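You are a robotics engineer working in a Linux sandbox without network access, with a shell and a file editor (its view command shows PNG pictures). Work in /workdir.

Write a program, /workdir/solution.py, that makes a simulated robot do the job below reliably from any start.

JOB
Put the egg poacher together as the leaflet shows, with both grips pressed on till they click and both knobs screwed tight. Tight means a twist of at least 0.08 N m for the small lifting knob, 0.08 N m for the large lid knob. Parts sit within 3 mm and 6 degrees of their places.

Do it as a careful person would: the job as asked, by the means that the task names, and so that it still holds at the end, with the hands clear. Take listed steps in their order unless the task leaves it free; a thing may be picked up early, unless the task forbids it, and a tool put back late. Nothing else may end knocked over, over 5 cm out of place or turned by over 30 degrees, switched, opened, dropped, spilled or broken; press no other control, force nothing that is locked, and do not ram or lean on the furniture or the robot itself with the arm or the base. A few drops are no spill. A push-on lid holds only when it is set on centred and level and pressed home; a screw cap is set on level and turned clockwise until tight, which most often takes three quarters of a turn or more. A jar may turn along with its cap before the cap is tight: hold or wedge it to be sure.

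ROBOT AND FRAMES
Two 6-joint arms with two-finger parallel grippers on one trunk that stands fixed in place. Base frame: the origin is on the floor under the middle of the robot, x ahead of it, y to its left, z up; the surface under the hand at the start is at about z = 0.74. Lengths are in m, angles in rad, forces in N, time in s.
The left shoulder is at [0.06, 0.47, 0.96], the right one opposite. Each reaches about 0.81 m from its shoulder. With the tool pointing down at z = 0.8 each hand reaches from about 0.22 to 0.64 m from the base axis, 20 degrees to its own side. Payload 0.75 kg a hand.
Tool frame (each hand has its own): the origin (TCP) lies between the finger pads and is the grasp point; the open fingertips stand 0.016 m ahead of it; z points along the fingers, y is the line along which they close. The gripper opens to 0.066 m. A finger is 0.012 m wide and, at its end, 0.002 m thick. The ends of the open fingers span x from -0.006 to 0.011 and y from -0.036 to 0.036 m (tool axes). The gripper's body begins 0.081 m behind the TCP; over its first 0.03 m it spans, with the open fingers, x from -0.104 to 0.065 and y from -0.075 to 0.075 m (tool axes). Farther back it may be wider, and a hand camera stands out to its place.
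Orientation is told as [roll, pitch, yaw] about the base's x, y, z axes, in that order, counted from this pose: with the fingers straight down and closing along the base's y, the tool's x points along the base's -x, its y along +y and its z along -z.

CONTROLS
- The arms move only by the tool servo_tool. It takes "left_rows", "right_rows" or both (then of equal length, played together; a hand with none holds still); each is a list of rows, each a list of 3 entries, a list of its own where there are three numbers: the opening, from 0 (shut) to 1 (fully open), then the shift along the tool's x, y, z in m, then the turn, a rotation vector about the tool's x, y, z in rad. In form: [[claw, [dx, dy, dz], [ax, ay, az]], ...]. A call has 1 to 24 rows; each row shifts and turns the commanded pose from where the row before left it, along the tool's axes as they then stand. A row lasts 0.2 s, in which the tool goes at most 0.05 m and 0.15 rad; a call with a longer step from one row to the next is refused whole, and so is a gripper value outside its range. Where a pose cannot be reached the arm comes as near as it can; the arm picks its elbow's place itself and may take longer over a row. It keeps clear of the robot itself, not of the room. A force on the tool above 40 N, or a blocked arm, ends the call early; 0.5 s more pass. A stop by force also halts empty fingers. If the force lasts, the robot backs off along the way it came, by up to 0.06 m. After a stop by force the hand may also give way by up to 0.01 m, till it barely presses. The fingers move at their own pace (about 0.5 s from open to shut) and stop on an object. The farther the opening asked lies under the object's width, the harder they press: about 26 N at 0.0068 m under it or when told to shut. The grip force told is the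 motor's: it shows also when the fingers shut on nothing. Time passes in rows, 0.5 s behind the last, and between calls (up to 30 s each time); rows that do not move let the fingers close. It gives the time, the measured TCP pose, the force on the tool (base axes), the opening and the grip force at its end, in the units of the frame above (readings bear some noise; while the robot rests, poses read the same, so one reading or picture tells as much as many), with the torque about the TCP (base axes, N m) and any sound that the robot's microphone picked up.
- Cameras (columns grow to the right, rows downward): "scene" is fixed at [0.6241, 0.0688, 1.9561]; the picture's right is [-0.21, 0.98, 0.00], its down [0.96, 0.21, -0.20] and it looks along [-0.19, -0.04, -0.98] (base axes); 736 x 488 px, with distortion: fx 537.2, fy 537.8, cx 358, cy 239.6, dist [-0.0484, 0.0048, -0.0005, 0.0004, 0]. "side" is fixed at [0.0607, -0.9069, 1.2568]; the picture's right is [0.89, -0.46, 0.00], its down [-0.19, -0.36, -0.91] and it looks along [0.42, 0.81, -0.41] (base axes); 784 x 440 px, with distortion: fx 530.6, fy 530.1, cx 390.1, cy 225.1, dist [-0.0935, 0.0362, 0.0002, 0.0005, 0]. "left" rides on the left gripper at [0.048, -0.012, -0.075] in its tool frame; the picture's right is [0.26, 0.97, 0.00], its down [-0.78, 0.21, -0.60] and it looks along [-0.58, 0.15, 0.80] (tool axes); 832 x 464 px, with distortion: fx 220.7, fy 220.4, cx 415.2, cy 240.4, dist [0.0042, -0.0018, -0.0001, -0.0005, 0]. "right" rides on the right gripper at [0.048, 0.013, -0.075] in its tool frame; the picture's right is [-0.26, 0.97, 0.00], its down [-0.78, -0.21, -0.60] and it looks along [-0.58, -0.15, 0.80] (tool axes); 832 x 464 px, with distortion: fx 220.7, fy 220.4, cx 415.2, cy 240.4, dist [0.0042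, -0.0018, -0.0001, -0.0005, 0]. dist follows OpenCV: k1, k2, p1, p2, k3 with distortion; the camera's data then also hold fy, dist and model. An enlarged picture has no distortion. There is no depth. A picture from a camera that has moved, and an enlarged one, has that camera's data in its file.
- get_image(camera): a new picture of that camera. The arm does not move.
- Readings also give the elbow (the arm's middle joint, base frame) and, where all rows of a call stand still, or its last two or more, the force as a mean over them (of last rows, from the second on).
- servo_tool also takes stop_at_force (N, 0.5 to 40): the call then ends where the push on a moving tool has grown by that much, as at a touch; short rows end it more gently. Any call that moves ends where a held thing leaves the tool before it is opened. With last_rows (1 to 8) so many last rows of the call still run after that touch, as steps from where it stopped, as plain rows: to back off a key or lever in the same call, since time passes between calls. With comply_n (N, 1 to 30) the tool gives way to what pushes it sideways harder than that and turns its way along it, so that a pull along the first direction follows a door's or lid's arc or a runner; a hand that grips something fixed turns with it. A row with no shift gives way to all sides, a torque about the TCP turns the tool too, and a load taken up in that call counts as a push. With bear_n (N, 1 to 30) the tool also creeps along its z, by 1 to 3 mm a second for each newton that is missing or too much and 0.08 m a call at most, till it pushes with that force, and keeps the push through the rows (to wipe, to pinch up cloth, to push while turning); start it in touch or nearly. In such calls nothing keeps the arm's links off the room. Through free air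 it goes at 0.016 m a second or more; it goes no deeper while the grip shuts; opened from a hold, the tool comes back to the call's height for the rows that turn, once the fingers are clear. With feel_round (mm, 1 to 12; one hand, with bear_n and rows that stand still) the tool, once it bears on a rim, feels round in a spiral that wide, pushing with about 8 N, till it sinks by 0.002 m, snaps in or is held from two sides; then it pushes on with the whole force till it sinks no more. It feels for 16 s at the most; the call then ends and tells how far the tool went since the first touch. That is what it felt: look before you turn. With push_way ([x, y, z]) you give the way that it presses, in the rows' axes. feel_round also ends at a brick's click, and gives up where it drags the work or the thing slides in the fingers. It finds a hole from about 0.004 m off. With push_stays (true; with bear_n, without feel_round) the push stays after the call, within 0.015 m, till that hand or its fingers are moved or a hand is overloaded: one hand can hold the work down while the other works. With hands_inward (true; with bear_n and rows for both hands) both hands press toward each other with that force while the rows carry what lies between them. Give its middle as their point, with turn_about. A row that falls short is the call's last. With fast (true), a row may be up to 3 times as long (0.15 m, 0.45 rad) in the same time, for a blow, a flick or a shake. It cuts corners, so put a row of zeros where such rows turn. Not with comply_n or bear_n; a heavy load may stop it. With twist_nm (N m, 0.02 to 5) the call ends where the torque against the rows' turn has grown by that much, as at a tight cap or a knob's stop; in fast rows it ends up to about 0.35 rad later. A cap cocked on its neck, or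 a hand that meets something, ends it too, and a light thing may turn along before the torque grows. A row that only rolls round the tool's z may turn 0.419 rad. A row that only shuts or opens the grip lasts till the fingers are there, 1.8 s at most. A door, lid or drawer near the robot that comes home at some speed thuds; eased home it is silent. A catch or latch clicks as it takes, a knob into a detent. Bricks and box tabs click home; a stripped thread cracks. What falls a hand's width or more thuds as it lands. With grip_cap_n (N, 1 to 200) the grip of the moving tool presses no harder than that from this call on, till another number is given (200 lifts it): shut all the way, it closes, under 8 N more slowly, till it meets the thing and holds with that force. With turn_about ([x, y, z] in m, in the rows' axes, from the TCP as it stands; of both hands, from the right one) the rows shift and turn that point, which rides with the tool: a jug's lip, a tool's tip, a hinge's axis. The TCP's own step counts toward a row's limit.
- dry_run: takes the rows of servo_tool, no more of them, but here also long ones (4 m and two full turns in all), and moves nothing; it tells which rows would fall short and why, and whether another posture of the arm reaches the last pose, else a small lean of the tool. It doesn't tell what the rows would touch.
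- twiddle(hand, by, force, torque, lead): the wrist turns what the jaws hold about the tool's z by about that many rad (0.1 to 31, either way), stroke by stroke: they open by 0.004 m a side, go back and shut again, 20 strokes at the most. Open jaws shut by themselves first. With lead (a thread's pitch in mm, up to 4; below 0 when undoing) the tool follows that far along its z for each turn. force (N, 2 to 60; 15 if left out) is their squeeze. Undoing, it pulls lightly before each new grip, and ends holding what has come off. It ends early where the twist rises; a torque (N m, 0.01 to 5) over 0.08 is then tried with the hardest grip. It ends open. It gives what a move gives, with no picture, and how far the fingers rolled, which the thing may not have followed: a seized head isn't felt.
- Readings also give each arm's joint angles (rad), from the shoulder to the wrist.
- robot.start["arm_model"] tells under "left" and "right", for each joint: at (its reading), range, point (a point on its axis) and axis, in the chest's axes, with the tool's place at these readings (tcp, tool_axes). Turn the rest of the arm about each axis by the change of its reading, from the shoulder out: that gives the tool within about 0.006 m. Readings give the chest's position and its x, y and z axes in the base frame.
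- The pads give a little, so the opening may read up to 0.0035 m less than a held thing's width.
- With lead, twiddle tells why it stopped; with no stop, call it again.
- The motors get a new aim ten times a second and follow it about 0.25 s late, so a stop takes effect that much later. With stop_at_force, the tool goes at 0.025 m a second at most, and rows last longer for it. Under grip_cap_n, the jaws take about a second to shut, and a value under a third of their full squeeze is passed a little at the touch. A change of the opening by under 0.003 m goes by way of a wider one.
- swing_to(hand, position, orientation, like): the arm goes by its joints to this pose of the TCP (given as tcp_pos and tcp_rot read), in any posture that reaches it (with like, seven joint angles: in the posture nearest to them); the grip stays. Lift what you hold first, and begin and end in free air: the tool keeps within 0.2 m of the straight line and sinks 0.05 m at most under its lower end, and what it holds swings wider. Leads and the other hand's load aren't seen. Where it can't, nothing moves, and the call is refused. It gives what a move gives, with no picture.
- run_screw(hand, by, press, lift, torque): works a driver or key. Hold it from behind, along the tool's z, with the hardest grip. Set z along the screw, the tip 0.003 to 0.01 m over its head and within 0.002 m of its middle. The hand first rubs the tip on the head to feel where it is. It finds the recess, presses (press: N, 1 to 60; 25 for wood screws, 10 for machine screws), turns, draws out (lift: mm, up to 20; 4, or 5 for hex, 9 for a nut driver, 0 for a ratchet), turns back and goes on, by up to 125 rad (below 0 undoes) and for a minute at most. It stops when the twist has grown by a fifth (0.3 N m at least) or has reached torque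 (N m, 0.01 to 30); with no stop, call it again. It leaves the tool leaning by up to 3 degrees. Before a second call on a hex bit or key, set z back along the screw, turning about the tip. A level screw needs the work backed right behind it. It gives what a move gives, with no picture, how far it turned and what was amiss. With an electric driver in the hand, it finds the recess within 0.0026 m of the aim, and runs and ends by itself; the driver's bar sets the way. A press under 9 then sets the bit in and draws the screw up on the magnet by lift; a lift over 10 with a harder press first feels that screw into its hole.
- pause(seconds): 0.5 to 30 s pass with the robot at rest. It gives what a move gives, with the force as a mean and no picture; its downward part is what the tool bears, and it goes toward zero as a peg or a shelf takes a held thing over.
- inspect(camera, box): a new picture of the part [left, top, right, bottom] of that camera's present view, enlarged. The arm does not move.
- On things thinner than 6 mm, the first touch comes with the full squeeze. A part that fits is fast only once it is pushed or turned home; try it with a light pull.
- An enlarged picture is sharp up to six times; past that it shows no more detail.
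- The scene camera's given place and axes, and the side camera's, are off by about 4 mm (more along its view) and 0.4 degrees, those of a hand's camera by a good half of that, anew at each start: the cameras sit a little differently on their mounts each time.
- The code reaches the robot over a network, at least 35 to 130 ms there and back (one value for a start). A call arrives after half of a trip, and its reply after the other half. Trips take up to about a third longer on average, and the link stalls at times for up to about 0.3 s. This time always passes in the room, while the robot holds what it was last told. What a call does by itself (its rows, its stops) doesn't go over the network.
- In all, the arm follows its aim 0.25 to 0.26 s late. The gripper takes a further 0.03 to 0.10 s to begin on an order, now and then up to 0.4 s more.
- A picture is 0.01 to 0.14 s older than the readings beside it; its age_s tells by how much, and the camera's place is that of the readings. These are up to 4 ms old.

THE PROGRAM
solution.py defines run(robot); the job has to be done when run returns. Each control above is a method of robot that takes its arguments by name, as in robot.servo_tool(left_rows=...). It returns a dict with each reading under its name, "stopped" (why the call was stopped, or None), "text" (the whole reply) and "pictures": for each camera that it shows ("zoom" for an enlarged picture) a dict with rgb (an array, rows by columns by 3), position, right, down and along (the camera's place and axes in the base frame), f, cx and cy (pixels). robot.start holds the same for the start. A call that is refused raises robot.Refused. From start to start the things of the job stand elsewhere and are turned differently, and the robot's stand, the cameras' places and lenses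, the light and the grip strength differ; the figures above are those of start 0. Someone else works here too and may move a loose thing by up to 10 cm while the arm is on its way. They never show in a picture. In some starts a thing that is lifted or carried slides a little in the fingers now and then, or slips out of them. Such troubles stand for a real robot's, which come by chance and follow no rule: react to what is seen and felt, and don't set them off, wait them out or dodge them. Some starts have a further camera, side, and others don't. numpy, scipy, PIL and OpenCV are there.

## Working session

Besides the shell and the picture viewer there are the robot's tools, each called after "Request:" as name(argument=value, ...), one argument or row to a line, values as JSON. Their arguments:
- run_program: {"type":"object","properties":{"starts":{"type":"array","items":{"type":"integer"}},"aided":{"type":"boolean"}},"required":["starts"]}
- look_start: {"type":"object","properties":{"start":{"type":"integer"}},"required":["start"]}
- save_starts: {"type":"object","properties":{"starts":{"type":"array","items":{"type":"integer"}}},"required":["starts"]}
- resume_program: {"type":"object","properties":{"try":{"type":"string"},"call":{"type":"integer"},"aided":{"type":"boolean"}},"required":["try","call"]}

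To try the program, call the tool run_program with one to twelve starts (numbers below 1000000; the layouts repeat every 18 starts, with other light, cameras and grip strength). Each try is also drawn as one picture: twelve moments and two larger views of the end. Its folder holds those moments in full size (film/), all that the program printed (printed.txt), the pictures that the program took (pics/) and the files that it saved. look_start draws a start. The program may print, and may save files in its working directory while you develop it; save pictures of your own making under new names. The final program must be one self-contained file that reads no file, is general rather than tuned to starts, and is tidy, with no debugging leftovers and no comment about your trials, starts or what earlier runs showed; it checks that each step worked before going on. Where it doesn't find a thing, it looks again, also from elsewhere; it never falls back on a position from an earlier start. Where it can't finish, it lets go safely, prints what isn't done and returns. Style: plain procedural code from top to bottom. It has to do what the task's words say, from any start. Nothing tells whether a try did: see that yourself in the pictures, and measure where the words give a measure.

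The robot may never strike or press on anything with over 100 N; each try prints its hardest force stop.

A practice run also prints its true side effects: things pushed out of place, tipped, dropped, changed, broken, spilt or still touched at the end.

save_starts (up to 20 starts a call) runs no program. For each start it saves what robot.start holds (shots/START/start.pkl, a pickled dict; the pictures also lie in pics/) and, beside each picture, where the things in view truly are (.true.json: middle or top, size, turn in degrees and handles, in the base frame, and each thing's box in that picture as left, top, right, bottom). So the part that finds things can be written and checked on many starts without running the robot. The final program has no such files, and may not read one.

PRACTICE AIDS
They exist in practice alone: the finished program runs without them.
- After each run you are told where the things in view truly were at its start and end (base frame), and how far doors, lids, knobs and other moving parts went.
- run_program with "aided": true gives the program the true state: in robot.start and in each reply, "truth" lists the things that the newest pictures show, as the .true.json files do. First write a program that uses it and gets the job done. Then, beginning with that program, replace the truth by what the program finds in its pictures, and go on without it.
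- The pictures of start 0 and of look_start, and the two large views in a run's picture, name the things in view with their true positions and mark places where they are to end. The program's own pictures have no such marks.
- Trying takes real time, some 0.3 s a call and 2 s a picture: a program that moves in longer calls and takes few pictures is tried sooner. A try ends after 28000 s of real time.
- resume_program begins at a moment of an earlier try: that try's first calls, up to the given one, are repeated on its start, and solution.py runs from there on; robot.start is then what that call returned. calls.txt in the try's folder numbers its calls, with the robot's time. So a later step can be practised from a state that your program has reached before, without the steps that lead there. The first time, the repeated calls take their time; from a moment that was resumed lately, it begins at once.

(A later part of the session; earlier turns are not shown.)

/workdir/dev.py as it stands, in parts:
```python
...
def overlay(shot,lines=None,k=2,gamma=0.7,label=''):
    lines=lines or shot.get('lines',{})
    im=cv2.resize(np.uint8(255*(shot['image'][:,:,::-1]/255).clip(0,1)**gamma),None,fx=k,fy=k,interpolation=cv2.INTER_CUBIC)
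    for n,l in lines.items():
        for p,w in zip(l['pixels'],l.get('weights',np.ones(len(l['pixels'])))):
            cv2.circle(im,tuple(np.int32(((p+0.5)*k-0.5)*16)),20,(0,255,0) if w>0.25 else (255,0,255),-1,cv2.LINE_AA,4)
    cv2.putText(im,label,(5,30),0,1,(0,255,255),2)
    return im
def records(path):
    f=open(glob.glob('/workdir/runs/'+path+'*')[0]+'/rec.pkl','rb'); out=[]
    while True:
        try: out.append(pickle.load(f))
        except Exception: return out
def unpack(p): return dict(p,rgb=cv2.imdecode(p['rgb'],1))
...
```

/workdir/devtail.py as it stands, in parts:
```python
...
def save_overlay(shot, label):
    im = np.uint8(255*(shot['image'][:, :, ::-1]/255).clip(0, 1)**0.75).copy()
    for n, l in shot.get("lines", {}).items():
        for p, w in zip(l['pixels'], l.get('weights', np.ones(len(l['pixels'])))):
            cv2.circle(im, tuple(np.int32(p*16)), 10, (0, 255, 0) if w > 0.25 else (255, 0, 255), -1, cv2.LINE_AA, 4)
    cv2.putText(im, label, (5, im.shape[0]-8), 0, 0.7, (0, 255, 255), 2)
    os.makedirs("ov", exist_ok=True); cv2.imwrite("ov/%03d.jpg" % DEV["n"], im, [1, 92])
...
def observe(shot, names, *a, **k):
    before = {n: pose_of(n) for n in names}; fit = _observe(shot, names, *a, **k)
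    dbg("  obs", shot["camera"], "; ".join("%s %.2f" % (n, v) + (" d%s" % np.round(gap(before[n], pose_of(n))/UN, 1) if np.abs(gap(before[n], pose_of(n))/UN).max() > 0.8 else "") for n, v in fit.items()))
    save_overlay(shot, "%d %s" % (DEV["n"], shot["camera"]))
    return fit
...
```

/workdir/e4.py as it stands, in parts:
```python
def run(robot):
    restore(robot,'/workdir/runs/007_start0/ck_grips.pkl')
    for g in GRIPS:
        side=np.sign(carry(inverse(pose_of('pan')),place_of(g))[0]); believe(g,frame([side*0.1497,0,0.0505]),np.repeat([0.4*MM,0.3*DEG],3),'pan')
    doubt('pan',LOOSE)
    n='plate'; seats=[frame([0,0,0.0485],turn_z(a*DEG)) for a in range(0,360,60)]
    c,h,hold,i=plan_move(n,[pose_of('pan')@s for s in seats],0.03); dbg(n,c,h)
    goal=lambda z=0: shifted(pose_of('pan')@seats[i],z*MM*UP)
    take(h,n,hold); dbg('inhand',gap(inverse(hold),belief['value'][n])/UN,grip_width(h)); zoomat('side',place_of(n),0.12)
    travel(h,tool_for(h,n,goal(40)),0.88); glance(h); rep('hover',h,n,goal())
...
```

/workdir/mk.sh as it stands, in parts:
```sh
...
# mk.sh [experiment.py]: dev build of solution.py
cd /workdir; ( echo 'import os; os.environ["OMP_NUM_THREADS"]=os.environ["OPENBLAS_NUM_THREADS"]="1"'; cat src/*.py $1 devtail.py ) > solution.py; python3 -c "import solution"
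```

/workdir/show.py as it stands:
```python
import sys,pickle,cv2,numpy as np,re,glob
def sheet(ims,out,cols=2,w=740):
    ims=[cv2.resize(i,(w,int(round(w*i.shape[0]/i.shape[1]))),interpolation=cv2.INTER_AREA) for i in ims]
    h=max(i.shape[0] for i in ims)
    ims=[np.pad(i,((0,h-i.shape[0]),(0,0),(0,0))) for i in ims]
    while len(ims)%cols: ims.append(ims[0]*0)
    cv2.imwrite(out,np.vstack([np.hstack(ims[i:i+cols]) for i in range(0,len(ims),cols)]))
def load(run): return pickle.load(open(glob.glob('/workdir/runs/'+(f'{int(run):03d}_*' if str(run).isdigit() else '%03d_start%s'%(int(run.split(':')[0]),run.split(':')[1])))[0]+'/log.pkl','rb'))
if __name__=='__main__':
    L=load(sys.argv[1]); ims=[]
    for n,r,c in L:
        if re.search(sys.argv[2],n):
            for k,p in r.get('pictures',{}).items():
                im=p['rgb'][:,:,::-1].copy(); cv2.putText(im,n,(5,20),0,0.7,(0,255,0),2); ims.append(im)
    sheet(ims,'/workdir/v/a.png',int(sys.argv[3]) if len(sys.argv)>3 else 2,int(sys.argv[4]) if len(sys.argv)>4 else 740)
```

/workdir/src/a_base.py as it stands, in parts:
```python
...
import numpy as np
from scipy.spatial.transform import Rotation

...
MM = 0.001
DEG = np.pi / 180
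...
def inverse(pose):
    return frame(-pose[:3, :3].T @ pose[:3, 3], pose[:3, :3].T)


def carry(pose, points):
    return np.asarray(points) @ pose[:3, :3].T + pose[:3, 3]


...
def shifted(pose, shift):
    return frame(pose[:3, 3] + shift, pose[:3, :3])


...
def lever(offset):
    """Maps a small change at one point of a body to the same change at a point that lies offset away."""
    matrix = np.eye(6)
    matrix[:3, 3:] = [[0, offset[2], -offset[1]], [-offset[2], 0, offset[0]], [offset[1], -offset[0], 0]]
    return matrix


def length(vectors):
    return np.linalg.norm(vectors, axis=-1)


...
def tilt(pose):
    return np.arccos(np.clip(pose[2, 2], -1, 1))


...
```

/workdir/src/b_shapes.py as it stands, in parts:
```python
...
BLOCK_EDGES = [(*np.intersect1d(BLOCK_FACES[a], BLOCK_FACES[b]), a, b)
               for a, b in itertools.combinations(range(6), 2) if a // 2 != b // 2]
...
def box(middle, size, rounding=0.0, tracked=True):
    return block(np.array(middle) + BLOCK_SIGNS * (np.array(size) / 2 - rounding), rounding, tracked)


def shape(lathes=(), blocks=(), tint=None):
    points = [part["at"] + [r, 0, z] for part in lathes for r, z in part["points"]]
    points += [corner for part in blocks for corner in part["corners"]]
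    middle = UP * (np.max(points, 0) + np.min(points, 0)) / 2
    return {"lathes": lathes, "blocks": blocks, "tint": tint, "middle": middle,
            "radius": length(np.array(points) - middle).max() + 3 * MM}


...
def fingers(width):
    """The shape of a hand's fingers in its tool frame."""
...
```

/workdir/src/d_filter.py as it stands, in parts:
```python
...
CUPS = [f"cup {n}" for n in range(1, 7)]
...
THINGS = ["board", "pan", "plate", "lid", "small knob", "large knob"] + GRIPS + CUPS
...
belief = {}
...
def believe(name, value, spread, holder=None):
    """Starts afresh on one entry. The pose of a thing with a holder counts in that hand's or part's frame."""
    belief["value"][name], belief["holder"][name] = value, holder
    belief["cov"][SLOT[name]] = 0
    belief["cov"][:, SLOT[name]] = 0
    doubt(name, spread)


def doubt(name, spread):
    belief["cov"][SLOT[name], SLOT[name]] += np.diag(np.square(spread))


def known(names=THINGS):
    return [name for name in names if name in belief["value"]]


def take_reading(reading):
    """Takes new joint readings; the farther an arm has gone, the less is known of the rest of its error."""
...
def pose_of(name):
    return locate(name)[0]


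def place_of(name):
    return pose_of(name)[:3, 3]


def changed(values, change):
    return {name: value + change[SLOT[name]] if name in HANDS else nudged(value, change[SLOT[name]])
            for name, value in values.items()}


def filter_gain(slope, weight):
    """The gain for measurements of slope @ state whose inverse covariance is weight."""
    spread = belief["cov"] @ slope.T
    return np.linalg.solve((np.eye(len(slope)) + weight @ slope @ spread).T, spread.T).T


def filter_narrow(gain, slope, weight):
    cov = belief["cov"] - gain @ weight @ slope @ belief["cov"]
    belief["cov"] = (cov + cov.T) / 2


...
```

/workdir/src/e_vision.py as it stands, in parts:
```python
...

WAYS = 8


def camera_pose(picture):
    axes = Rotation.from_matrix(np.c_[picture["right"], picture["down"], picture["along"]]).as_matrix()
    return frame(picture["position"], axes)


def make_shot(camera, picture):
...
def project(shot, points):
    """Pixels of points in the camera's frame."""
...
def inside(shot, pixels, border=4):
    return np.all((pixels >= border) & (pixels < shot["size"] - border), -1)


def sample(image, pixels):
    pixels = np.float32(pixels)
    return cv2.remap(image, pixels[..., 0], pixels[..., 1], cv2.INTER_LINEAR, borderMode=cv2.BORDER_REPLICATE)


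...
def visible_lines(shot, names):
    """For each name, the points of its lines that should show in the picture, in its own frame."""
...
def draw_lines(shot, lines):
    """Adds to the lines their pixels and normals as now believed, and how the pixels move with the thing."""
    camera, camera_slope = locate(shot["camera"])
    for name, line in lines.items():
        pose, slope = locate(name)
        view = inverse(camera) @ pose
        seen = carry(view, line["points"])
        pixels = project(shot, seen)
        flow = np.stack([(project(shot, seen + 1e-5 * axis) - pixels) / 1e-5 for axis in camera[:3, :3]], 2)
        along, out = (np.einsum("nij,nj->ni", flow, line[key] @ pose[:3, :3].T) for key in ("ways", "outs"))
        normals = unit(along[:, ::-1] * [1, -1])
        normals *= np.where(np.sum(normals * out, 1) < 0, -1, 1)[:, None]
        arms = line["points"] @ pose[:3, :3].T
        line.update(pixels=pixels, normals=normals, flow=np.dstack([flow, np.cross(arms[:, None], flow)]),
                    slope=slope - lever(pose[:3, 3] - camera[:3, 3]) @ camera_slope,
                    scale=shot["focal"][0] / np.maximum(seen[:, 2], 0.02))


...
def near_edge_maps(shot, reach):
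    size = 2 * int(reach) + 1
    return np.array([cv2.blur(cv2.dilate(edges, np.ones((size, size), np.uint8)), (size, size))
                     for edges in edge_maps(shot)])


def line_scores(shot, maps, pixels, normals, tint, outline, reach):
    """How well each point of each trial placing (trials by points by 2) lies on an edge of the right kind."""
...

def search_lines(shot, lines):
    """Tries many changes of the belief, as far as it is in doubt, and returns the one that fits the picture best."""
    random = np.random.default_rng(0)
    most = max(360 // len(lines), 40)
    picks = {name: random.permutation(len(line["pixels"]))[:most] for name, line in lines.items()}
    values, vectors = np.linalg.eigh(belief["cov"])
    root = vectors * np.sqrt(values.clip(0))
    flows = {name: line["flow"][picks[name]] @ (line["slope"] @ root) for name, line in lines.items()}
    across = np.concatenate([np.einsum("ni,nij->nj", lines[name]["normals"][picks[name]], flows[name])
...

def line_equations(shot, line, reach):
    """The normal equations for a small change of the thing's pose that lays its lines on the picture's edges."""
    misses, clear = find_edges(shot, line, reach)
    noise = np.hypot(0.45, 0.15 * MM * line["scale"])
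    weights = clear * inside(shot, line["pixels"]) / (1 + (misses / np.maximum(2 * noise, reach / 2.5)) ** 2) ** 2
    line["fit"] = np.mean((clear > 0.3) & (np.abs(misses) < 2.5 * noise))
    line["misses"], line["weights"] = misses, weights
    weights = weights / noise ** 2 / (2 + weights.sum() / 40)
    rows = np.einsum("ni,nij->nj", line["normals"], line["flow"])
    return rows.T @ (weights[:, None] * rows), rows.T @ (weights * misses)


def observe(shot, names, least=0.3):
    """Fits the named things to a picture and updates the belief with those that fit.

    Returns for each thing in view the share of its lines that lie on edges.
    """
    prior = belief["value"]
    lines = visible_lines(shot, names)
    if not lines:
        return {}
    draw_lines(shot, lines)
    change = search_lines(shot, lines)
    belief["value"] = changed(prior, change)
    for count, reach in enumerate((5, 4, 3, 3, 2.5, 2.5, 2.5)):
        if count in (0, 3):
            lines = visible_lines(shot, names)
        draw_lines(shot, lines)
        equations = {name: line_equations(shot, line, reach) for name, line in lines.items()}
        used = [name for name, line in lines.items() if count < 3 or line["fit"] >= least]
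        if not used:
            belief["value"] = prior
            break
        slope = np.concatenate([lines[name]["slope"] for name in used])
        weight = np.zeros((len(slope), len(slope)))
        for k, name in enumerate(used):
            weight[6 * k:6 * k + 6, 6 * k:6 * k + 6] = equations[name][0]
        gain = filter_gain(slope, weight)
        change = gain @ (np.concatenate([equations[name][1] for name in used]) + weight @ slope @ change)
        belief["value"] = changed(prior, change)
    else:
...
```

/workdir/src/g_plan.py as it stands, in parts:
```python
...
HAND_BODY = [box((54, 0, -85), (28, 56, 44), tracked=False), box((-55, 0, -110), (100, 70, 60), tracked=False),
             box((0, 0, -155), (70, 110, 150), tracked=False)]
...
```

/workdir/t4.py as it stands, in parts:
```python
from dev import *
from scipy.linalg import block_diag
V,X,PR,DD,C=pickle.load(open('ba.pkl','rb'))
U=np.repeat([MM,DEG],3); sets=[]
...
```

```bash
cd /workdir
cat > t8.py <<'E'
from dev import *
def restore(path,reading):
    st=pickle.load(open(path,'rb')); belief.update(st['belief'],reading=reading)
R=records('010')
print([t for t in R[-2][2]['truth'] if 'knob' in t['name']])
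ims=[]
for run,ck,i in(('009_start0','s5',53),('008_start0','knob',63),('007_start0','2',66)):
    R=records(run); rd=[r for n,k,r in R[:i+1] if 'left_tcp_pos' in r][-1]; restore(f'runs/{run}/ck_{ck}.pkl',rd)
    p=unpack(R[i][2]['pictures']['zoom']); believe('scene',camera_pose(p),[5*MM]*3+[0.45*DEG]*3); sh=make_shot('scene',p)
    h='left' if run<'009' and run>'008' or run>'009' else 'right'
    print(observe(sh,['pan','plate','small knob','grip 1','grip 2']))
    im=overlay(sh,k=1,gamma=0.45); V=inverse(pose_of('scene'))@pose_of(h)
    for b in HAND_BODY+fingers(rd[h+'_grip_width'])['blocks'][:1]:
        P=project(sh,carry(V,b['corners']))
        for a,c,_,_ in BLOCK_EDGES: cv2.line(im,tuple(np.int32(P[a])),tuple(np.int32(P[c])),(255,255,0),1)
    C=belief['value'][h+' camera']; b=box((0,0,-10),(22,22,22)); P=project(sh,carry(V@C,b['corners'])); print(carry(C,b['corners'])/MM)
    for a,c,_,_ in BLOCK_EDGES: cv2.line(im,tuple(np.int32(P[a])),tuple(np.int32(P[c])),(0,0,255),1)
    ims.append(im)
sheet(ims,'v/a.png',2,780)
E
python3 t8.py | head -14
```

```text
[{'name': 'small lifting knob', 'centre': [0.513, 0.036, 0.827], 'size': [0.026, 0.026, 0.026], 'yaw': 26.0, 'tilt': 0, 'foot_top_z': [0.814, 0.84]}, {'name': 'large lid knob', 'centre': [0.347, -0.001, 0.766], 'size': [0.04, 0.04, 0.028], 'yaw': -91.0, 'tilt': 0, 'foot_top_z': [0.752, 0.78]}]
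{'pan': np.float64(0.8451127819548873), 'plate': np.float64(0.9223021582733812), 'small knob': np.float64(0.96), 'grip 2': np.float64(1.0)}
[[  67.17  -28.49  -87.47]
 [  54.49  -25.13  -69.81]
 [  50.12  -23.9  -100.59]
 [  37.44  -20.53  -82.93]
 [  72.86   -7.24  -87.43]
 [  60.18   -3.88  -69.77]
 [  55.81   -2.64 -100.55]
 [  43.13    0.72  -82.89]]
{'pan': np.float64(0.9001692047377327), 'plate': np.float64(0.9267352185089974), 'small knob': np.float64(1.0), 'grip 2': np.float64(1.0)}
[[  67.2   -28.45  -87.43]
 [  54.51  -25.1   -69.77]
 [  50.14  -23.87 -100.55]
```

View /workdir/v/a.png

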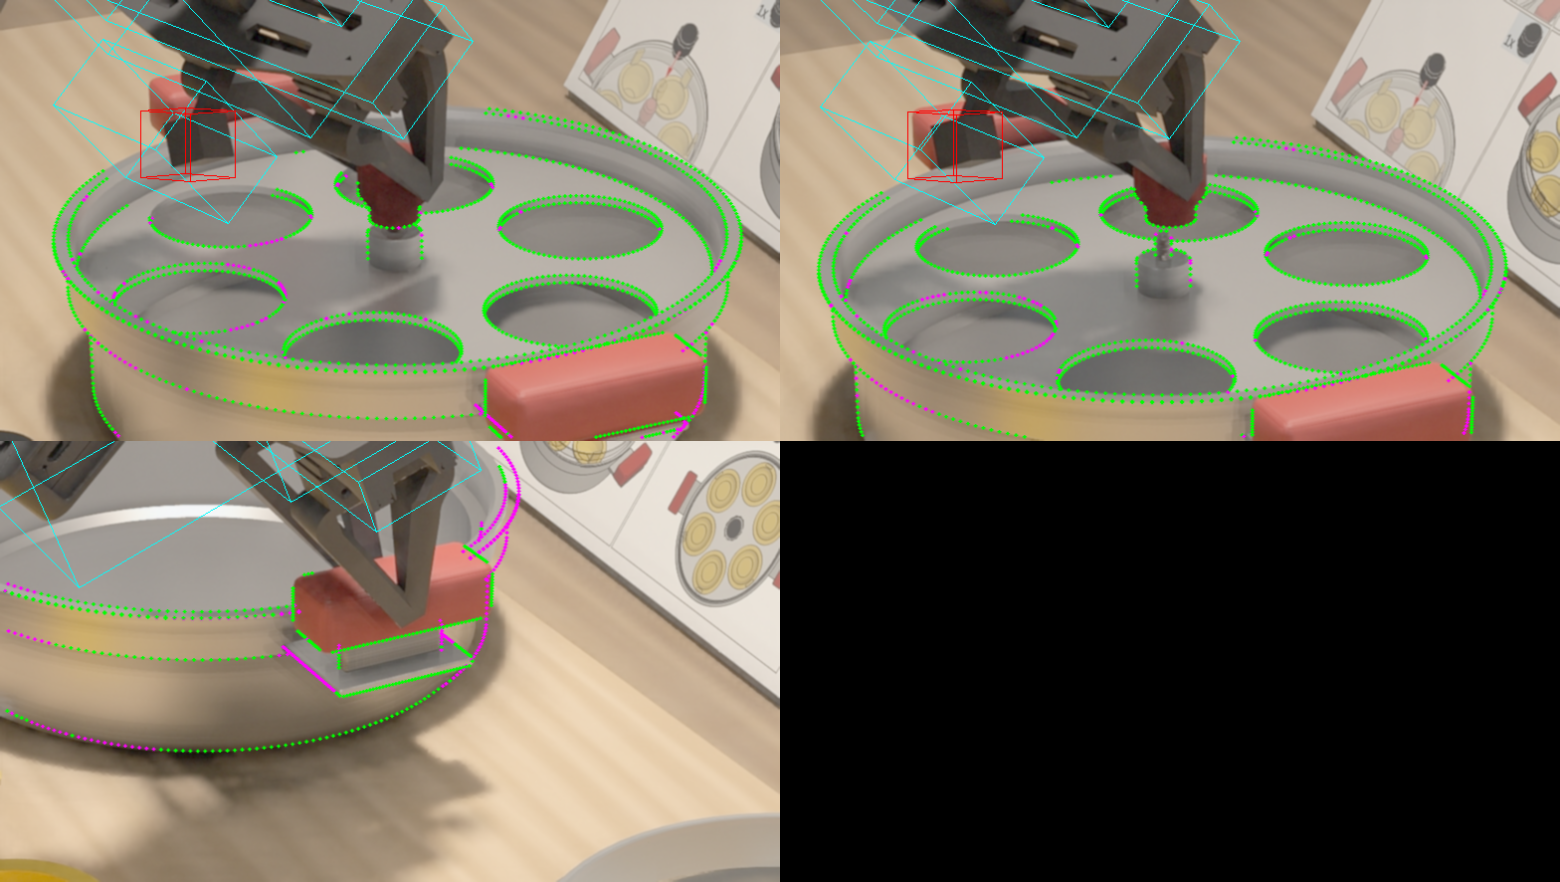

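```bash
cd /workdir && cat > t8.py <<'E'
from dev import *
R=records('007_start0'); st=pickle.load(open('runs/007_start0/ck_grips.pkl','rb')); ims=[]
belief.update(st['belief'],reading=R[0][2]); print(pose_of('lid'), tilt(pose_of('lid'))/DEG)
doubt('lid',np.repeat([3*MM,2*DEG],3))
for i in(9,52,11,62):
    take_reading(R[i-1][2]); sh=make_shot('right',unpack(R[i][2]['pictures']['right'])); print(observe(sh,['lid','right']+CUPS), place_of('lid'),tilt(pose_of('lid'))/DEG)
    if i in (9,52):
        l=sh['lines']['lid']; a=np.maximum(l['pixels'].min(0)-20,0).astype(int)*3; b=(l['pixels'].max(0)+20).astype(int)*3
        ims.append(overlay(sh,k=3)[a[1]:b[1],a[0]:b[0]])
sheet(ims,'v/a.png',2,790)
E
python3 t8.py
```

```text
[[ 1.    0.02  0.05  0.57]
 [-0.02  1.   -0.02 -0.34]
 [-0.05  0.02  1.    0.75]
 [ 0.    0.    0.    1.  ]] 3.168419061008773
{'lid': np.float64(0.6261682242990654), 'right': np.float64(0.9221556886227545), 'cup 5': np.float64(1.0), 'cup 6': np.float64(0.9882352941176471)} [ 0.57 -0.34  0.75] 3.19768550397712
{'lid': np.float64(0.20689655172413793), 'right': np.float64(0.9875776397515528), 'cup 4': np.float64(0.3333333333333333), 'cup 5': np.float64(0.6666666666666666), 'cup 6': np.float64(0.9864864864864865)} [ 0.57 -0.34  0.75] 3.1989539028561698
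{'lid': np.float64(0.5525291828793775), 'right': np.float64(0.9520958083832335), 'cup 1': np.float64(0.8222222222222222), 'cup 2': np.float64(0.84), 'cup 3': np.float64(0.8833333333333333), 'cup 4': np.float64(0.9506172839506173), 'cup 5': np.float64(0.9259259259259259), 'cup 6': np.float64(0.9252336448598131)} [ 0.57 -0.34  0.75] 2.9917515417481737
{'lid': np.float64(0.5619834710743802), 'right': np.float64(0.8679245283018868), 'cup 1': np.float64(0.8235294117647058), 'cup 4': np.float64(0.9705882352941176)} [ 0.57 -0.34  0.75] 2.920139214181012
```

View /workdir/v/a.png

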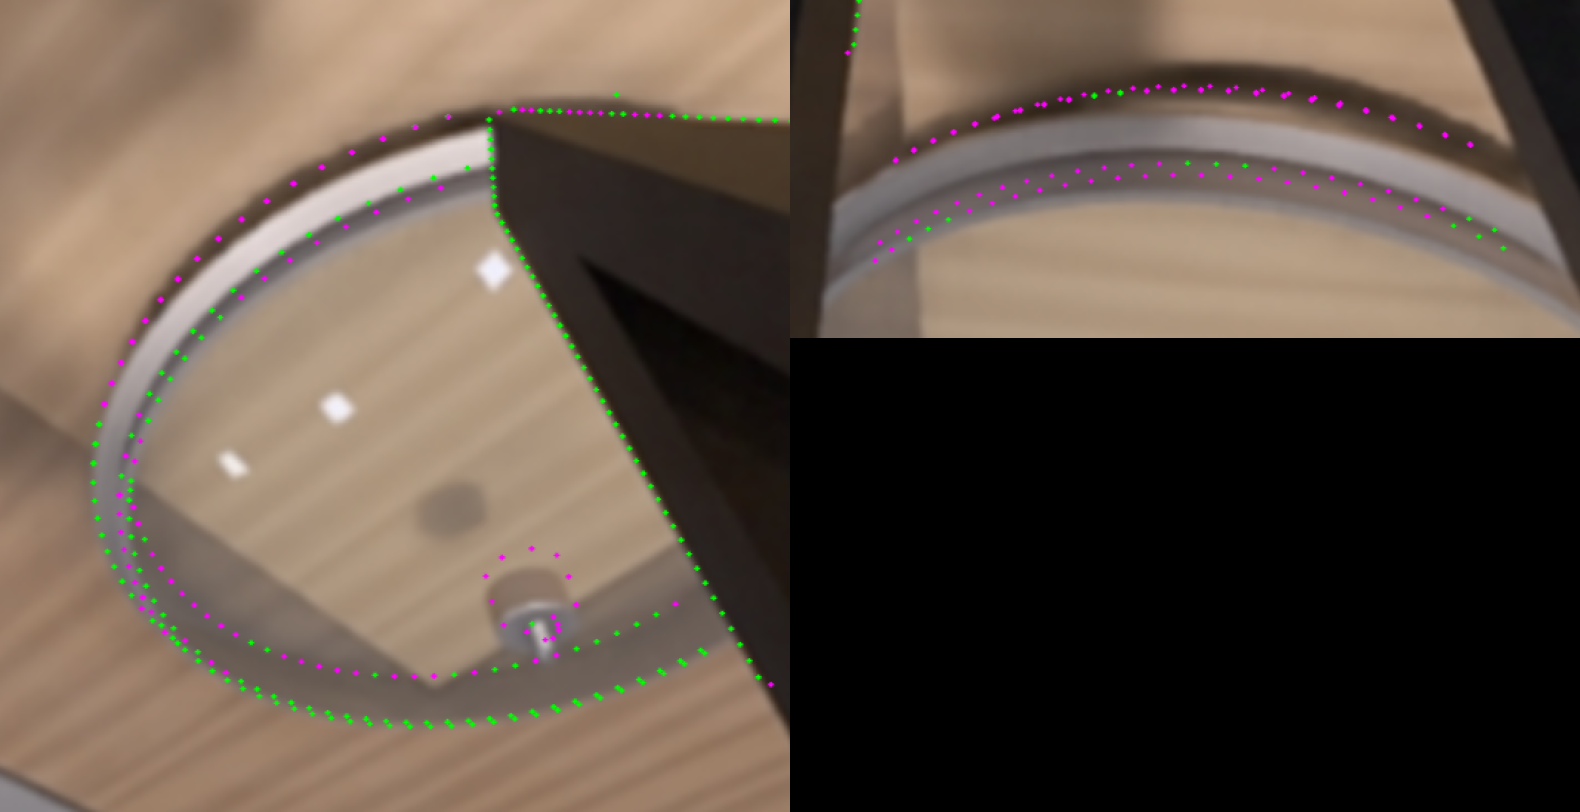

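```bash
cd /workdir && python3 - <<'E'
s=open('src/e_vision.py').read()
a=s.index('def search_lines'); b=s.index('def line_equations')
s=s[:a]+'''def edge_profiles(shot, line, reach):
    """Looks across each point of a line, in half pixels; gives where the edges lie, how strong and how clear."""
    steps = np.arange(-reach - 1.5, reach + 1.6, 0.5)
    spots = line["pixels"][:, None] + steps[:, None] * line["normals"][:, None]
    along = line["normals"][:, None, ::-1] * [1.5, -1.5]
    before, middle, after = (sample(shot["image"], spots + k * along) for k in (-1, 0, 1))
    colours = (before + middle + after) / 3
    light = colours.mean((1, 2))[:, None] + 20
    change = length(colours[:, 2:] - colours[:, :-2]) / light
    sideways = length(after - before)[:, 2:-2] / 3 / light
    low, peak, high = change[:, :-2], change[:, 1:-1], change[:, 2:]
    clear = peak ** 2 / (peak ** 2 + 0.04 ** 2) * (peak >= low) * (peak > high) * (sideways < 0.6 * peak)
    return steps[2:-2] + 0.25 * np.clip((high - low) / np.maximum(2 * peak - low - high, 1e-9), -1, 1), peak, clear


def doubtful_modes(lines):
    """The changes of the belief, each of one standard deviation, that move the lines most, and by how many pixels."""
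    values, vectors = np.linalg.eigh(belief["cov"])
    root = vectors * np.sqrt(values.clip(0))
    shapes, sizes, modes = np.linalg.svd(np.concatenate([line["across"] @ line["slope"] @ root
                                                         for line in lines.values()]), full_matrices=False)
    sizes = sizes * np.percentile(np.abs(shapes), 97, axis=0)
    chosen = np.argsort(-sizes)[:np.clip(np.sum(sizes > 0.7), 1, 14)]
    return root @ modes[chosen].T, sizes[chosen]


def search_widely(shot, lines, modes, sizes):
    """Tries many mixtures of the modes, from coarse to fine, and returns the one that fits the picture best."""
    picks = {name: RANDOM.permutation(len(line["pixels"]))[:max(360 // len(lines), 40)] for name, line in lines.items()}
    flows = {name: np.float32(line["flow"][picks[name]] @ (line["slope"] @ modes)) for name, line in lines.items()}
    trials = np.r_[np.zeros((1, len(sizes))), 1.2 * RANDOM.standard_normal((1500, len(sizes)))]
    reach = np.clip(sizes.max() / 2, 2, 16)
    for _ in range(int(np.log(reach) / np.log(1.6)) + 2):
        maps = near_edge_maps(shot, reach)
        scores = np.hstack([line_scores(shot, maps, np.float32(line["pixels"][picks[name]])
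                                        + np.moveaxis(flows[name] @ np.float32(trials.T), 2, 0),
                                        np.float32(line["normals"][picks[name]]), line["tint"],
                                        line["outline"][picks[name]], reach) for name, line in lines.items()])
        best = trials[np.argsort(0.004 * np.sum(trials ** 2, 1) - scores.mean(1))[:40]]
        steps = np.minimum(reach / sizes / np.sqrt(len(sizes)) * 1.5, 0.6)
        trials = np.r_[best, np.repeat(best, 14, 0) + steps * RANDOM.standard_normal((560, len(sizes)))]
        reach = max(reach / 1.6, 1)
    return best[0]


def search_nearby(shot, lines, modes, sizes, mixture):
    """Lets many mixtures near the one that is drawn slide onto their nearest edges, and returns the best."""
    across = np.concatenate([line["across"] @ line["slope"] @ modes for line in lines.values()])
    noise = np.concatenate([line["noise"] for line in lines.values()])
    places, _, clear = (np.concatenate(part) for part in zip(*(edge_profiles(shot, line, 18) for line in lines.values())))
    below = np.maximum.accumulate(np.where(clear > 0.3, places, -99), 1)
    above = np.minimum.accumulate(np.where(clear > 0.3, places, 99)[:, ::-1], 1)[:, ::-1]
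    nearest, clear = np.where(places - below < above - places, below, above), cv2.dilate(clear, np.ones((1, 7)))
    trials = mixture + RANDOM.standard_normal((120, len(sizes))) * np.minimum(6 / sizes, 1.2) * RANDOM.random((120, 1))
    trials[0] = mixture
    for reach in (5, 4, 3, 2, 1.5, 1):
        moved = trials @ across.T - across @ mixture
        index = np.arange(len(across)), np.clip(np.rint(2 * moved).astype(int) + places.shape[1] // 2, 0,
                                                places.shape[1] - 1)
        misses = nearest[index] - moved
        weights = 1 / (1 + (misses / np.maximum(reach, 2 * noise)) ** 2) ** 2
        normal = (weights[:, None] * across.T) @ across + 4 * np.eye(len(sizes))
        trials = trials + np.linalg.solve(normal, ((weights * misses) @ across - 4 * trials)[..., None])[..., 0]
    return trials[np.argmax(np.sum(weights * clear[index], 1) - 0.5 * np.sum(trials ** 2, 1))]


'''+s[b:]
a=s.index('def line_equations')
s=s[:a]+'''def line_equations(shot, line, reach):
    """The normal equations for a small change of the thing's pose that lays its lines on the picture's edges."""
    places, peak, clear = edge_profiles(shot, line, reach)
    pick = np.arange(len(places)), np.argmax(clear * peak ** 0.3 * np.exp(-0.7 * (places / reach) ** 2), 1)
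    misses, clear, noise = places[pick], clear[pick], line["noise"]
    weights = clear * inside(shot, line["pixels"]) / (1 + (misses / np.maximum(2 * noise, reach / 2.5)) ** 2) ** 2
    line["on edge"] = (clear > 0.3) & (np.abs(misses) < 2.5 * noise)
    weights = weights / noise ** 2 / (2 + weights.sum() / 40)
    return line["across"].T @ (weights[:, None] * line["across"]), line["across"].T @ (weights * misses)


def fit_lines(shot, names):
    """Fits the named things to a picture and updates the belief with those that fit.

    Returns for each thing in view the share of its lines that lie on edges.
    """
    prior = belief["value"]
    lines = visible_lines(shot, names)
    if not lines:
        return {}
    draw_lines(shot, lines)
    modes, sizes = doubtful_modes(lines)
    mixture = search_widely(shot, lines, modes, sizes) if sizes.max() > 3 else 0 * sizes
    belief["value"] = changed(prior, modes @ mixture)
    draw_lines(shot, lines)
    change = modes @ search_nearby(shot, lines, modes, sizes, mixture)
    belief["value"] = changed(prior, change)
    lines = shot["lines"] = visible_lines(shot, names)
    for count, reach in enumerate((3, 2.5, 2.5, 2.5)):
        draw_lines(shot, lines)
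        equations = {name: line_equations(shot, line, reach) for name, line in lines.items()}
        fits = {name: line["on edge"].mean() for name, line in lines.items()}
        used = [name for name in lines if count == 0 or fits[name] >= POOR_FIT]
        if not used:
            belief["value"] = prior
            return fits
        slope = np.concatenate([lines[name]["slope"] for name in used])
        weight = block_diag(*[equations[name][0] for name in used])
        gain = filter_gain(slope, weight)
        change = gain @ (np.concatenate([equations[name][1] for name in used]) + weight @ slope @ change)
        belief["value"] = changed(prior, change)
    filter_narrow(gain, slope, weight)
    return fits


def observe(shot, names):
    """Like fit_lines, but a thing that fits clearly better a little way off is taken to have shifted."""
    before = snapshot()
    fits = fit_lines(shot, names)
    lines, after, shifts = shot.get("lines", {}), snapshot(), {}
    for name in [name for name in known(fits) if name in THINGS and fits[name] < 0.8 and len(lines[name]["points"]) > 30]:
        doubt(name, NUDGED)
        if fit_lines(shot, [name]).get(name, 0) > max(fits[name] + 0.1, 0.65):
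            shifts[name] = belief["value"][name]
        recall(after)
    if not shifts:
        shot["lines"] = lines
        return fits
    recall(before)
    for name, pose in shifts.items():
        belief["value"][name] = pose
        doubt(name, NUDGED / 2)
    return fit_lines(shot, names)


'''
s=s.replace('''        line.update(pixels=pixels, normals=normals, flow=np.dstack([flow, np.cross(arms[:, None], flow)]),
                    slope=slope - lever(pose[:3, 3] - camera[:3, 3]) @ camera_slope,
                    scale=shot["focal"][0] / np.maximum(seen[:, 2], 0.02))''','''        flow = np.dstack([flow, np.cross(arms[:, None], flow)])
        line.update(pixels=pixels, normals=normals, flow=flow, across=np.einsum("ni,nij->nj", normals, flow),
                    slope=slope - lever(pose[:3, 3] - camera[:3, 3]) @ camera_slope,
                    noise=np.hypot(0.45, 0.15 * MM * shot["focal"][0] / np.maximum(seen[:, 2], 0.02)))''')
s=s.replace("WAYS = 8\n","WAYS = 8\nPOOR_FIT = 0.5\nNUDGED = np.array([4 * MM, 4 * MM, 2 * MM, 2 * DEG, 2 * DEG, 4 * DEG])\nRANDOM = np.random.default_rng(0)\n")
open('src/e_vision.py','w').write(s)
s=open('src/a_base.py').read()
s=s.replace("from scipy.spatial","from scipy.linalg import block_diag\nfrom scipy.spatial")
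open('src/a_base.py','w').write(s)
s=open('src/d_filter.py').read()
s=s.replace('''def known(''','''def snapshot():
    return {key: belief[key].copy() for key in ("value", "holder", "cov")}


def recall(saved):
    belief.update({key: entry.copy() for key, entry in saved.items()})


def known(''')
open('src/d_filter.py','w').write(s)
for f in('dev.py','devtail.py'):
    s=open(f).read(); s=s.replace("'weights'","'on edge'"); open(f,'w').write(s)
E
sed -i "s/print(observe(sh,\['lid','right'\]+CUPS), place_of('lid'),tilt(pose_of('lid'))\/DEG)/t=time.time(); print({k:round(float(v),2) for k,v in observe(sh,['lid','right']+CUPS).items()}, place_of('lid')*1000,tilt(pose_of('lid'))\/DEG,time.time()-t)/; s/^doubt.*//; s/print(pose_of('lid'), /print(/" t8.py; python3 t8.py
```

```text
3.168419061008773
{'lid': 0.74, 'right': 0.92, 'cup 5': 1.0, 'cup 6': 0.99} [ 573.48 -341.54  750.4 ] 5.498375019085078 0.30813121795654297
{'lid': 0.88, 'right': 0.99, 'cup 4': 0.33, 'cup 5': 0.67, 'cup 6': 0.99} [ 573.28 -341.48  750.55] 5.594720805418023 0.20163679122924805
{'lid': 0.93, 'right': 0.95, 'cup 1': 0.82, 'cup 2': 0.86, 'cup 3': 0.87, 'cup 4': 0.94, 'cup 5': 0.93, 'cup 6': 0.94} [ 573.13 -341.1   750.81] 5.670227473461122 0.14098763465881348
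{'lid': 0.87, 'right': 0.87, 'cup 1': 0.82, 'cup 4': 0.97} [ 572.86 -341.07  751.05] 5.7424777032422805 0.3236663341522217
```

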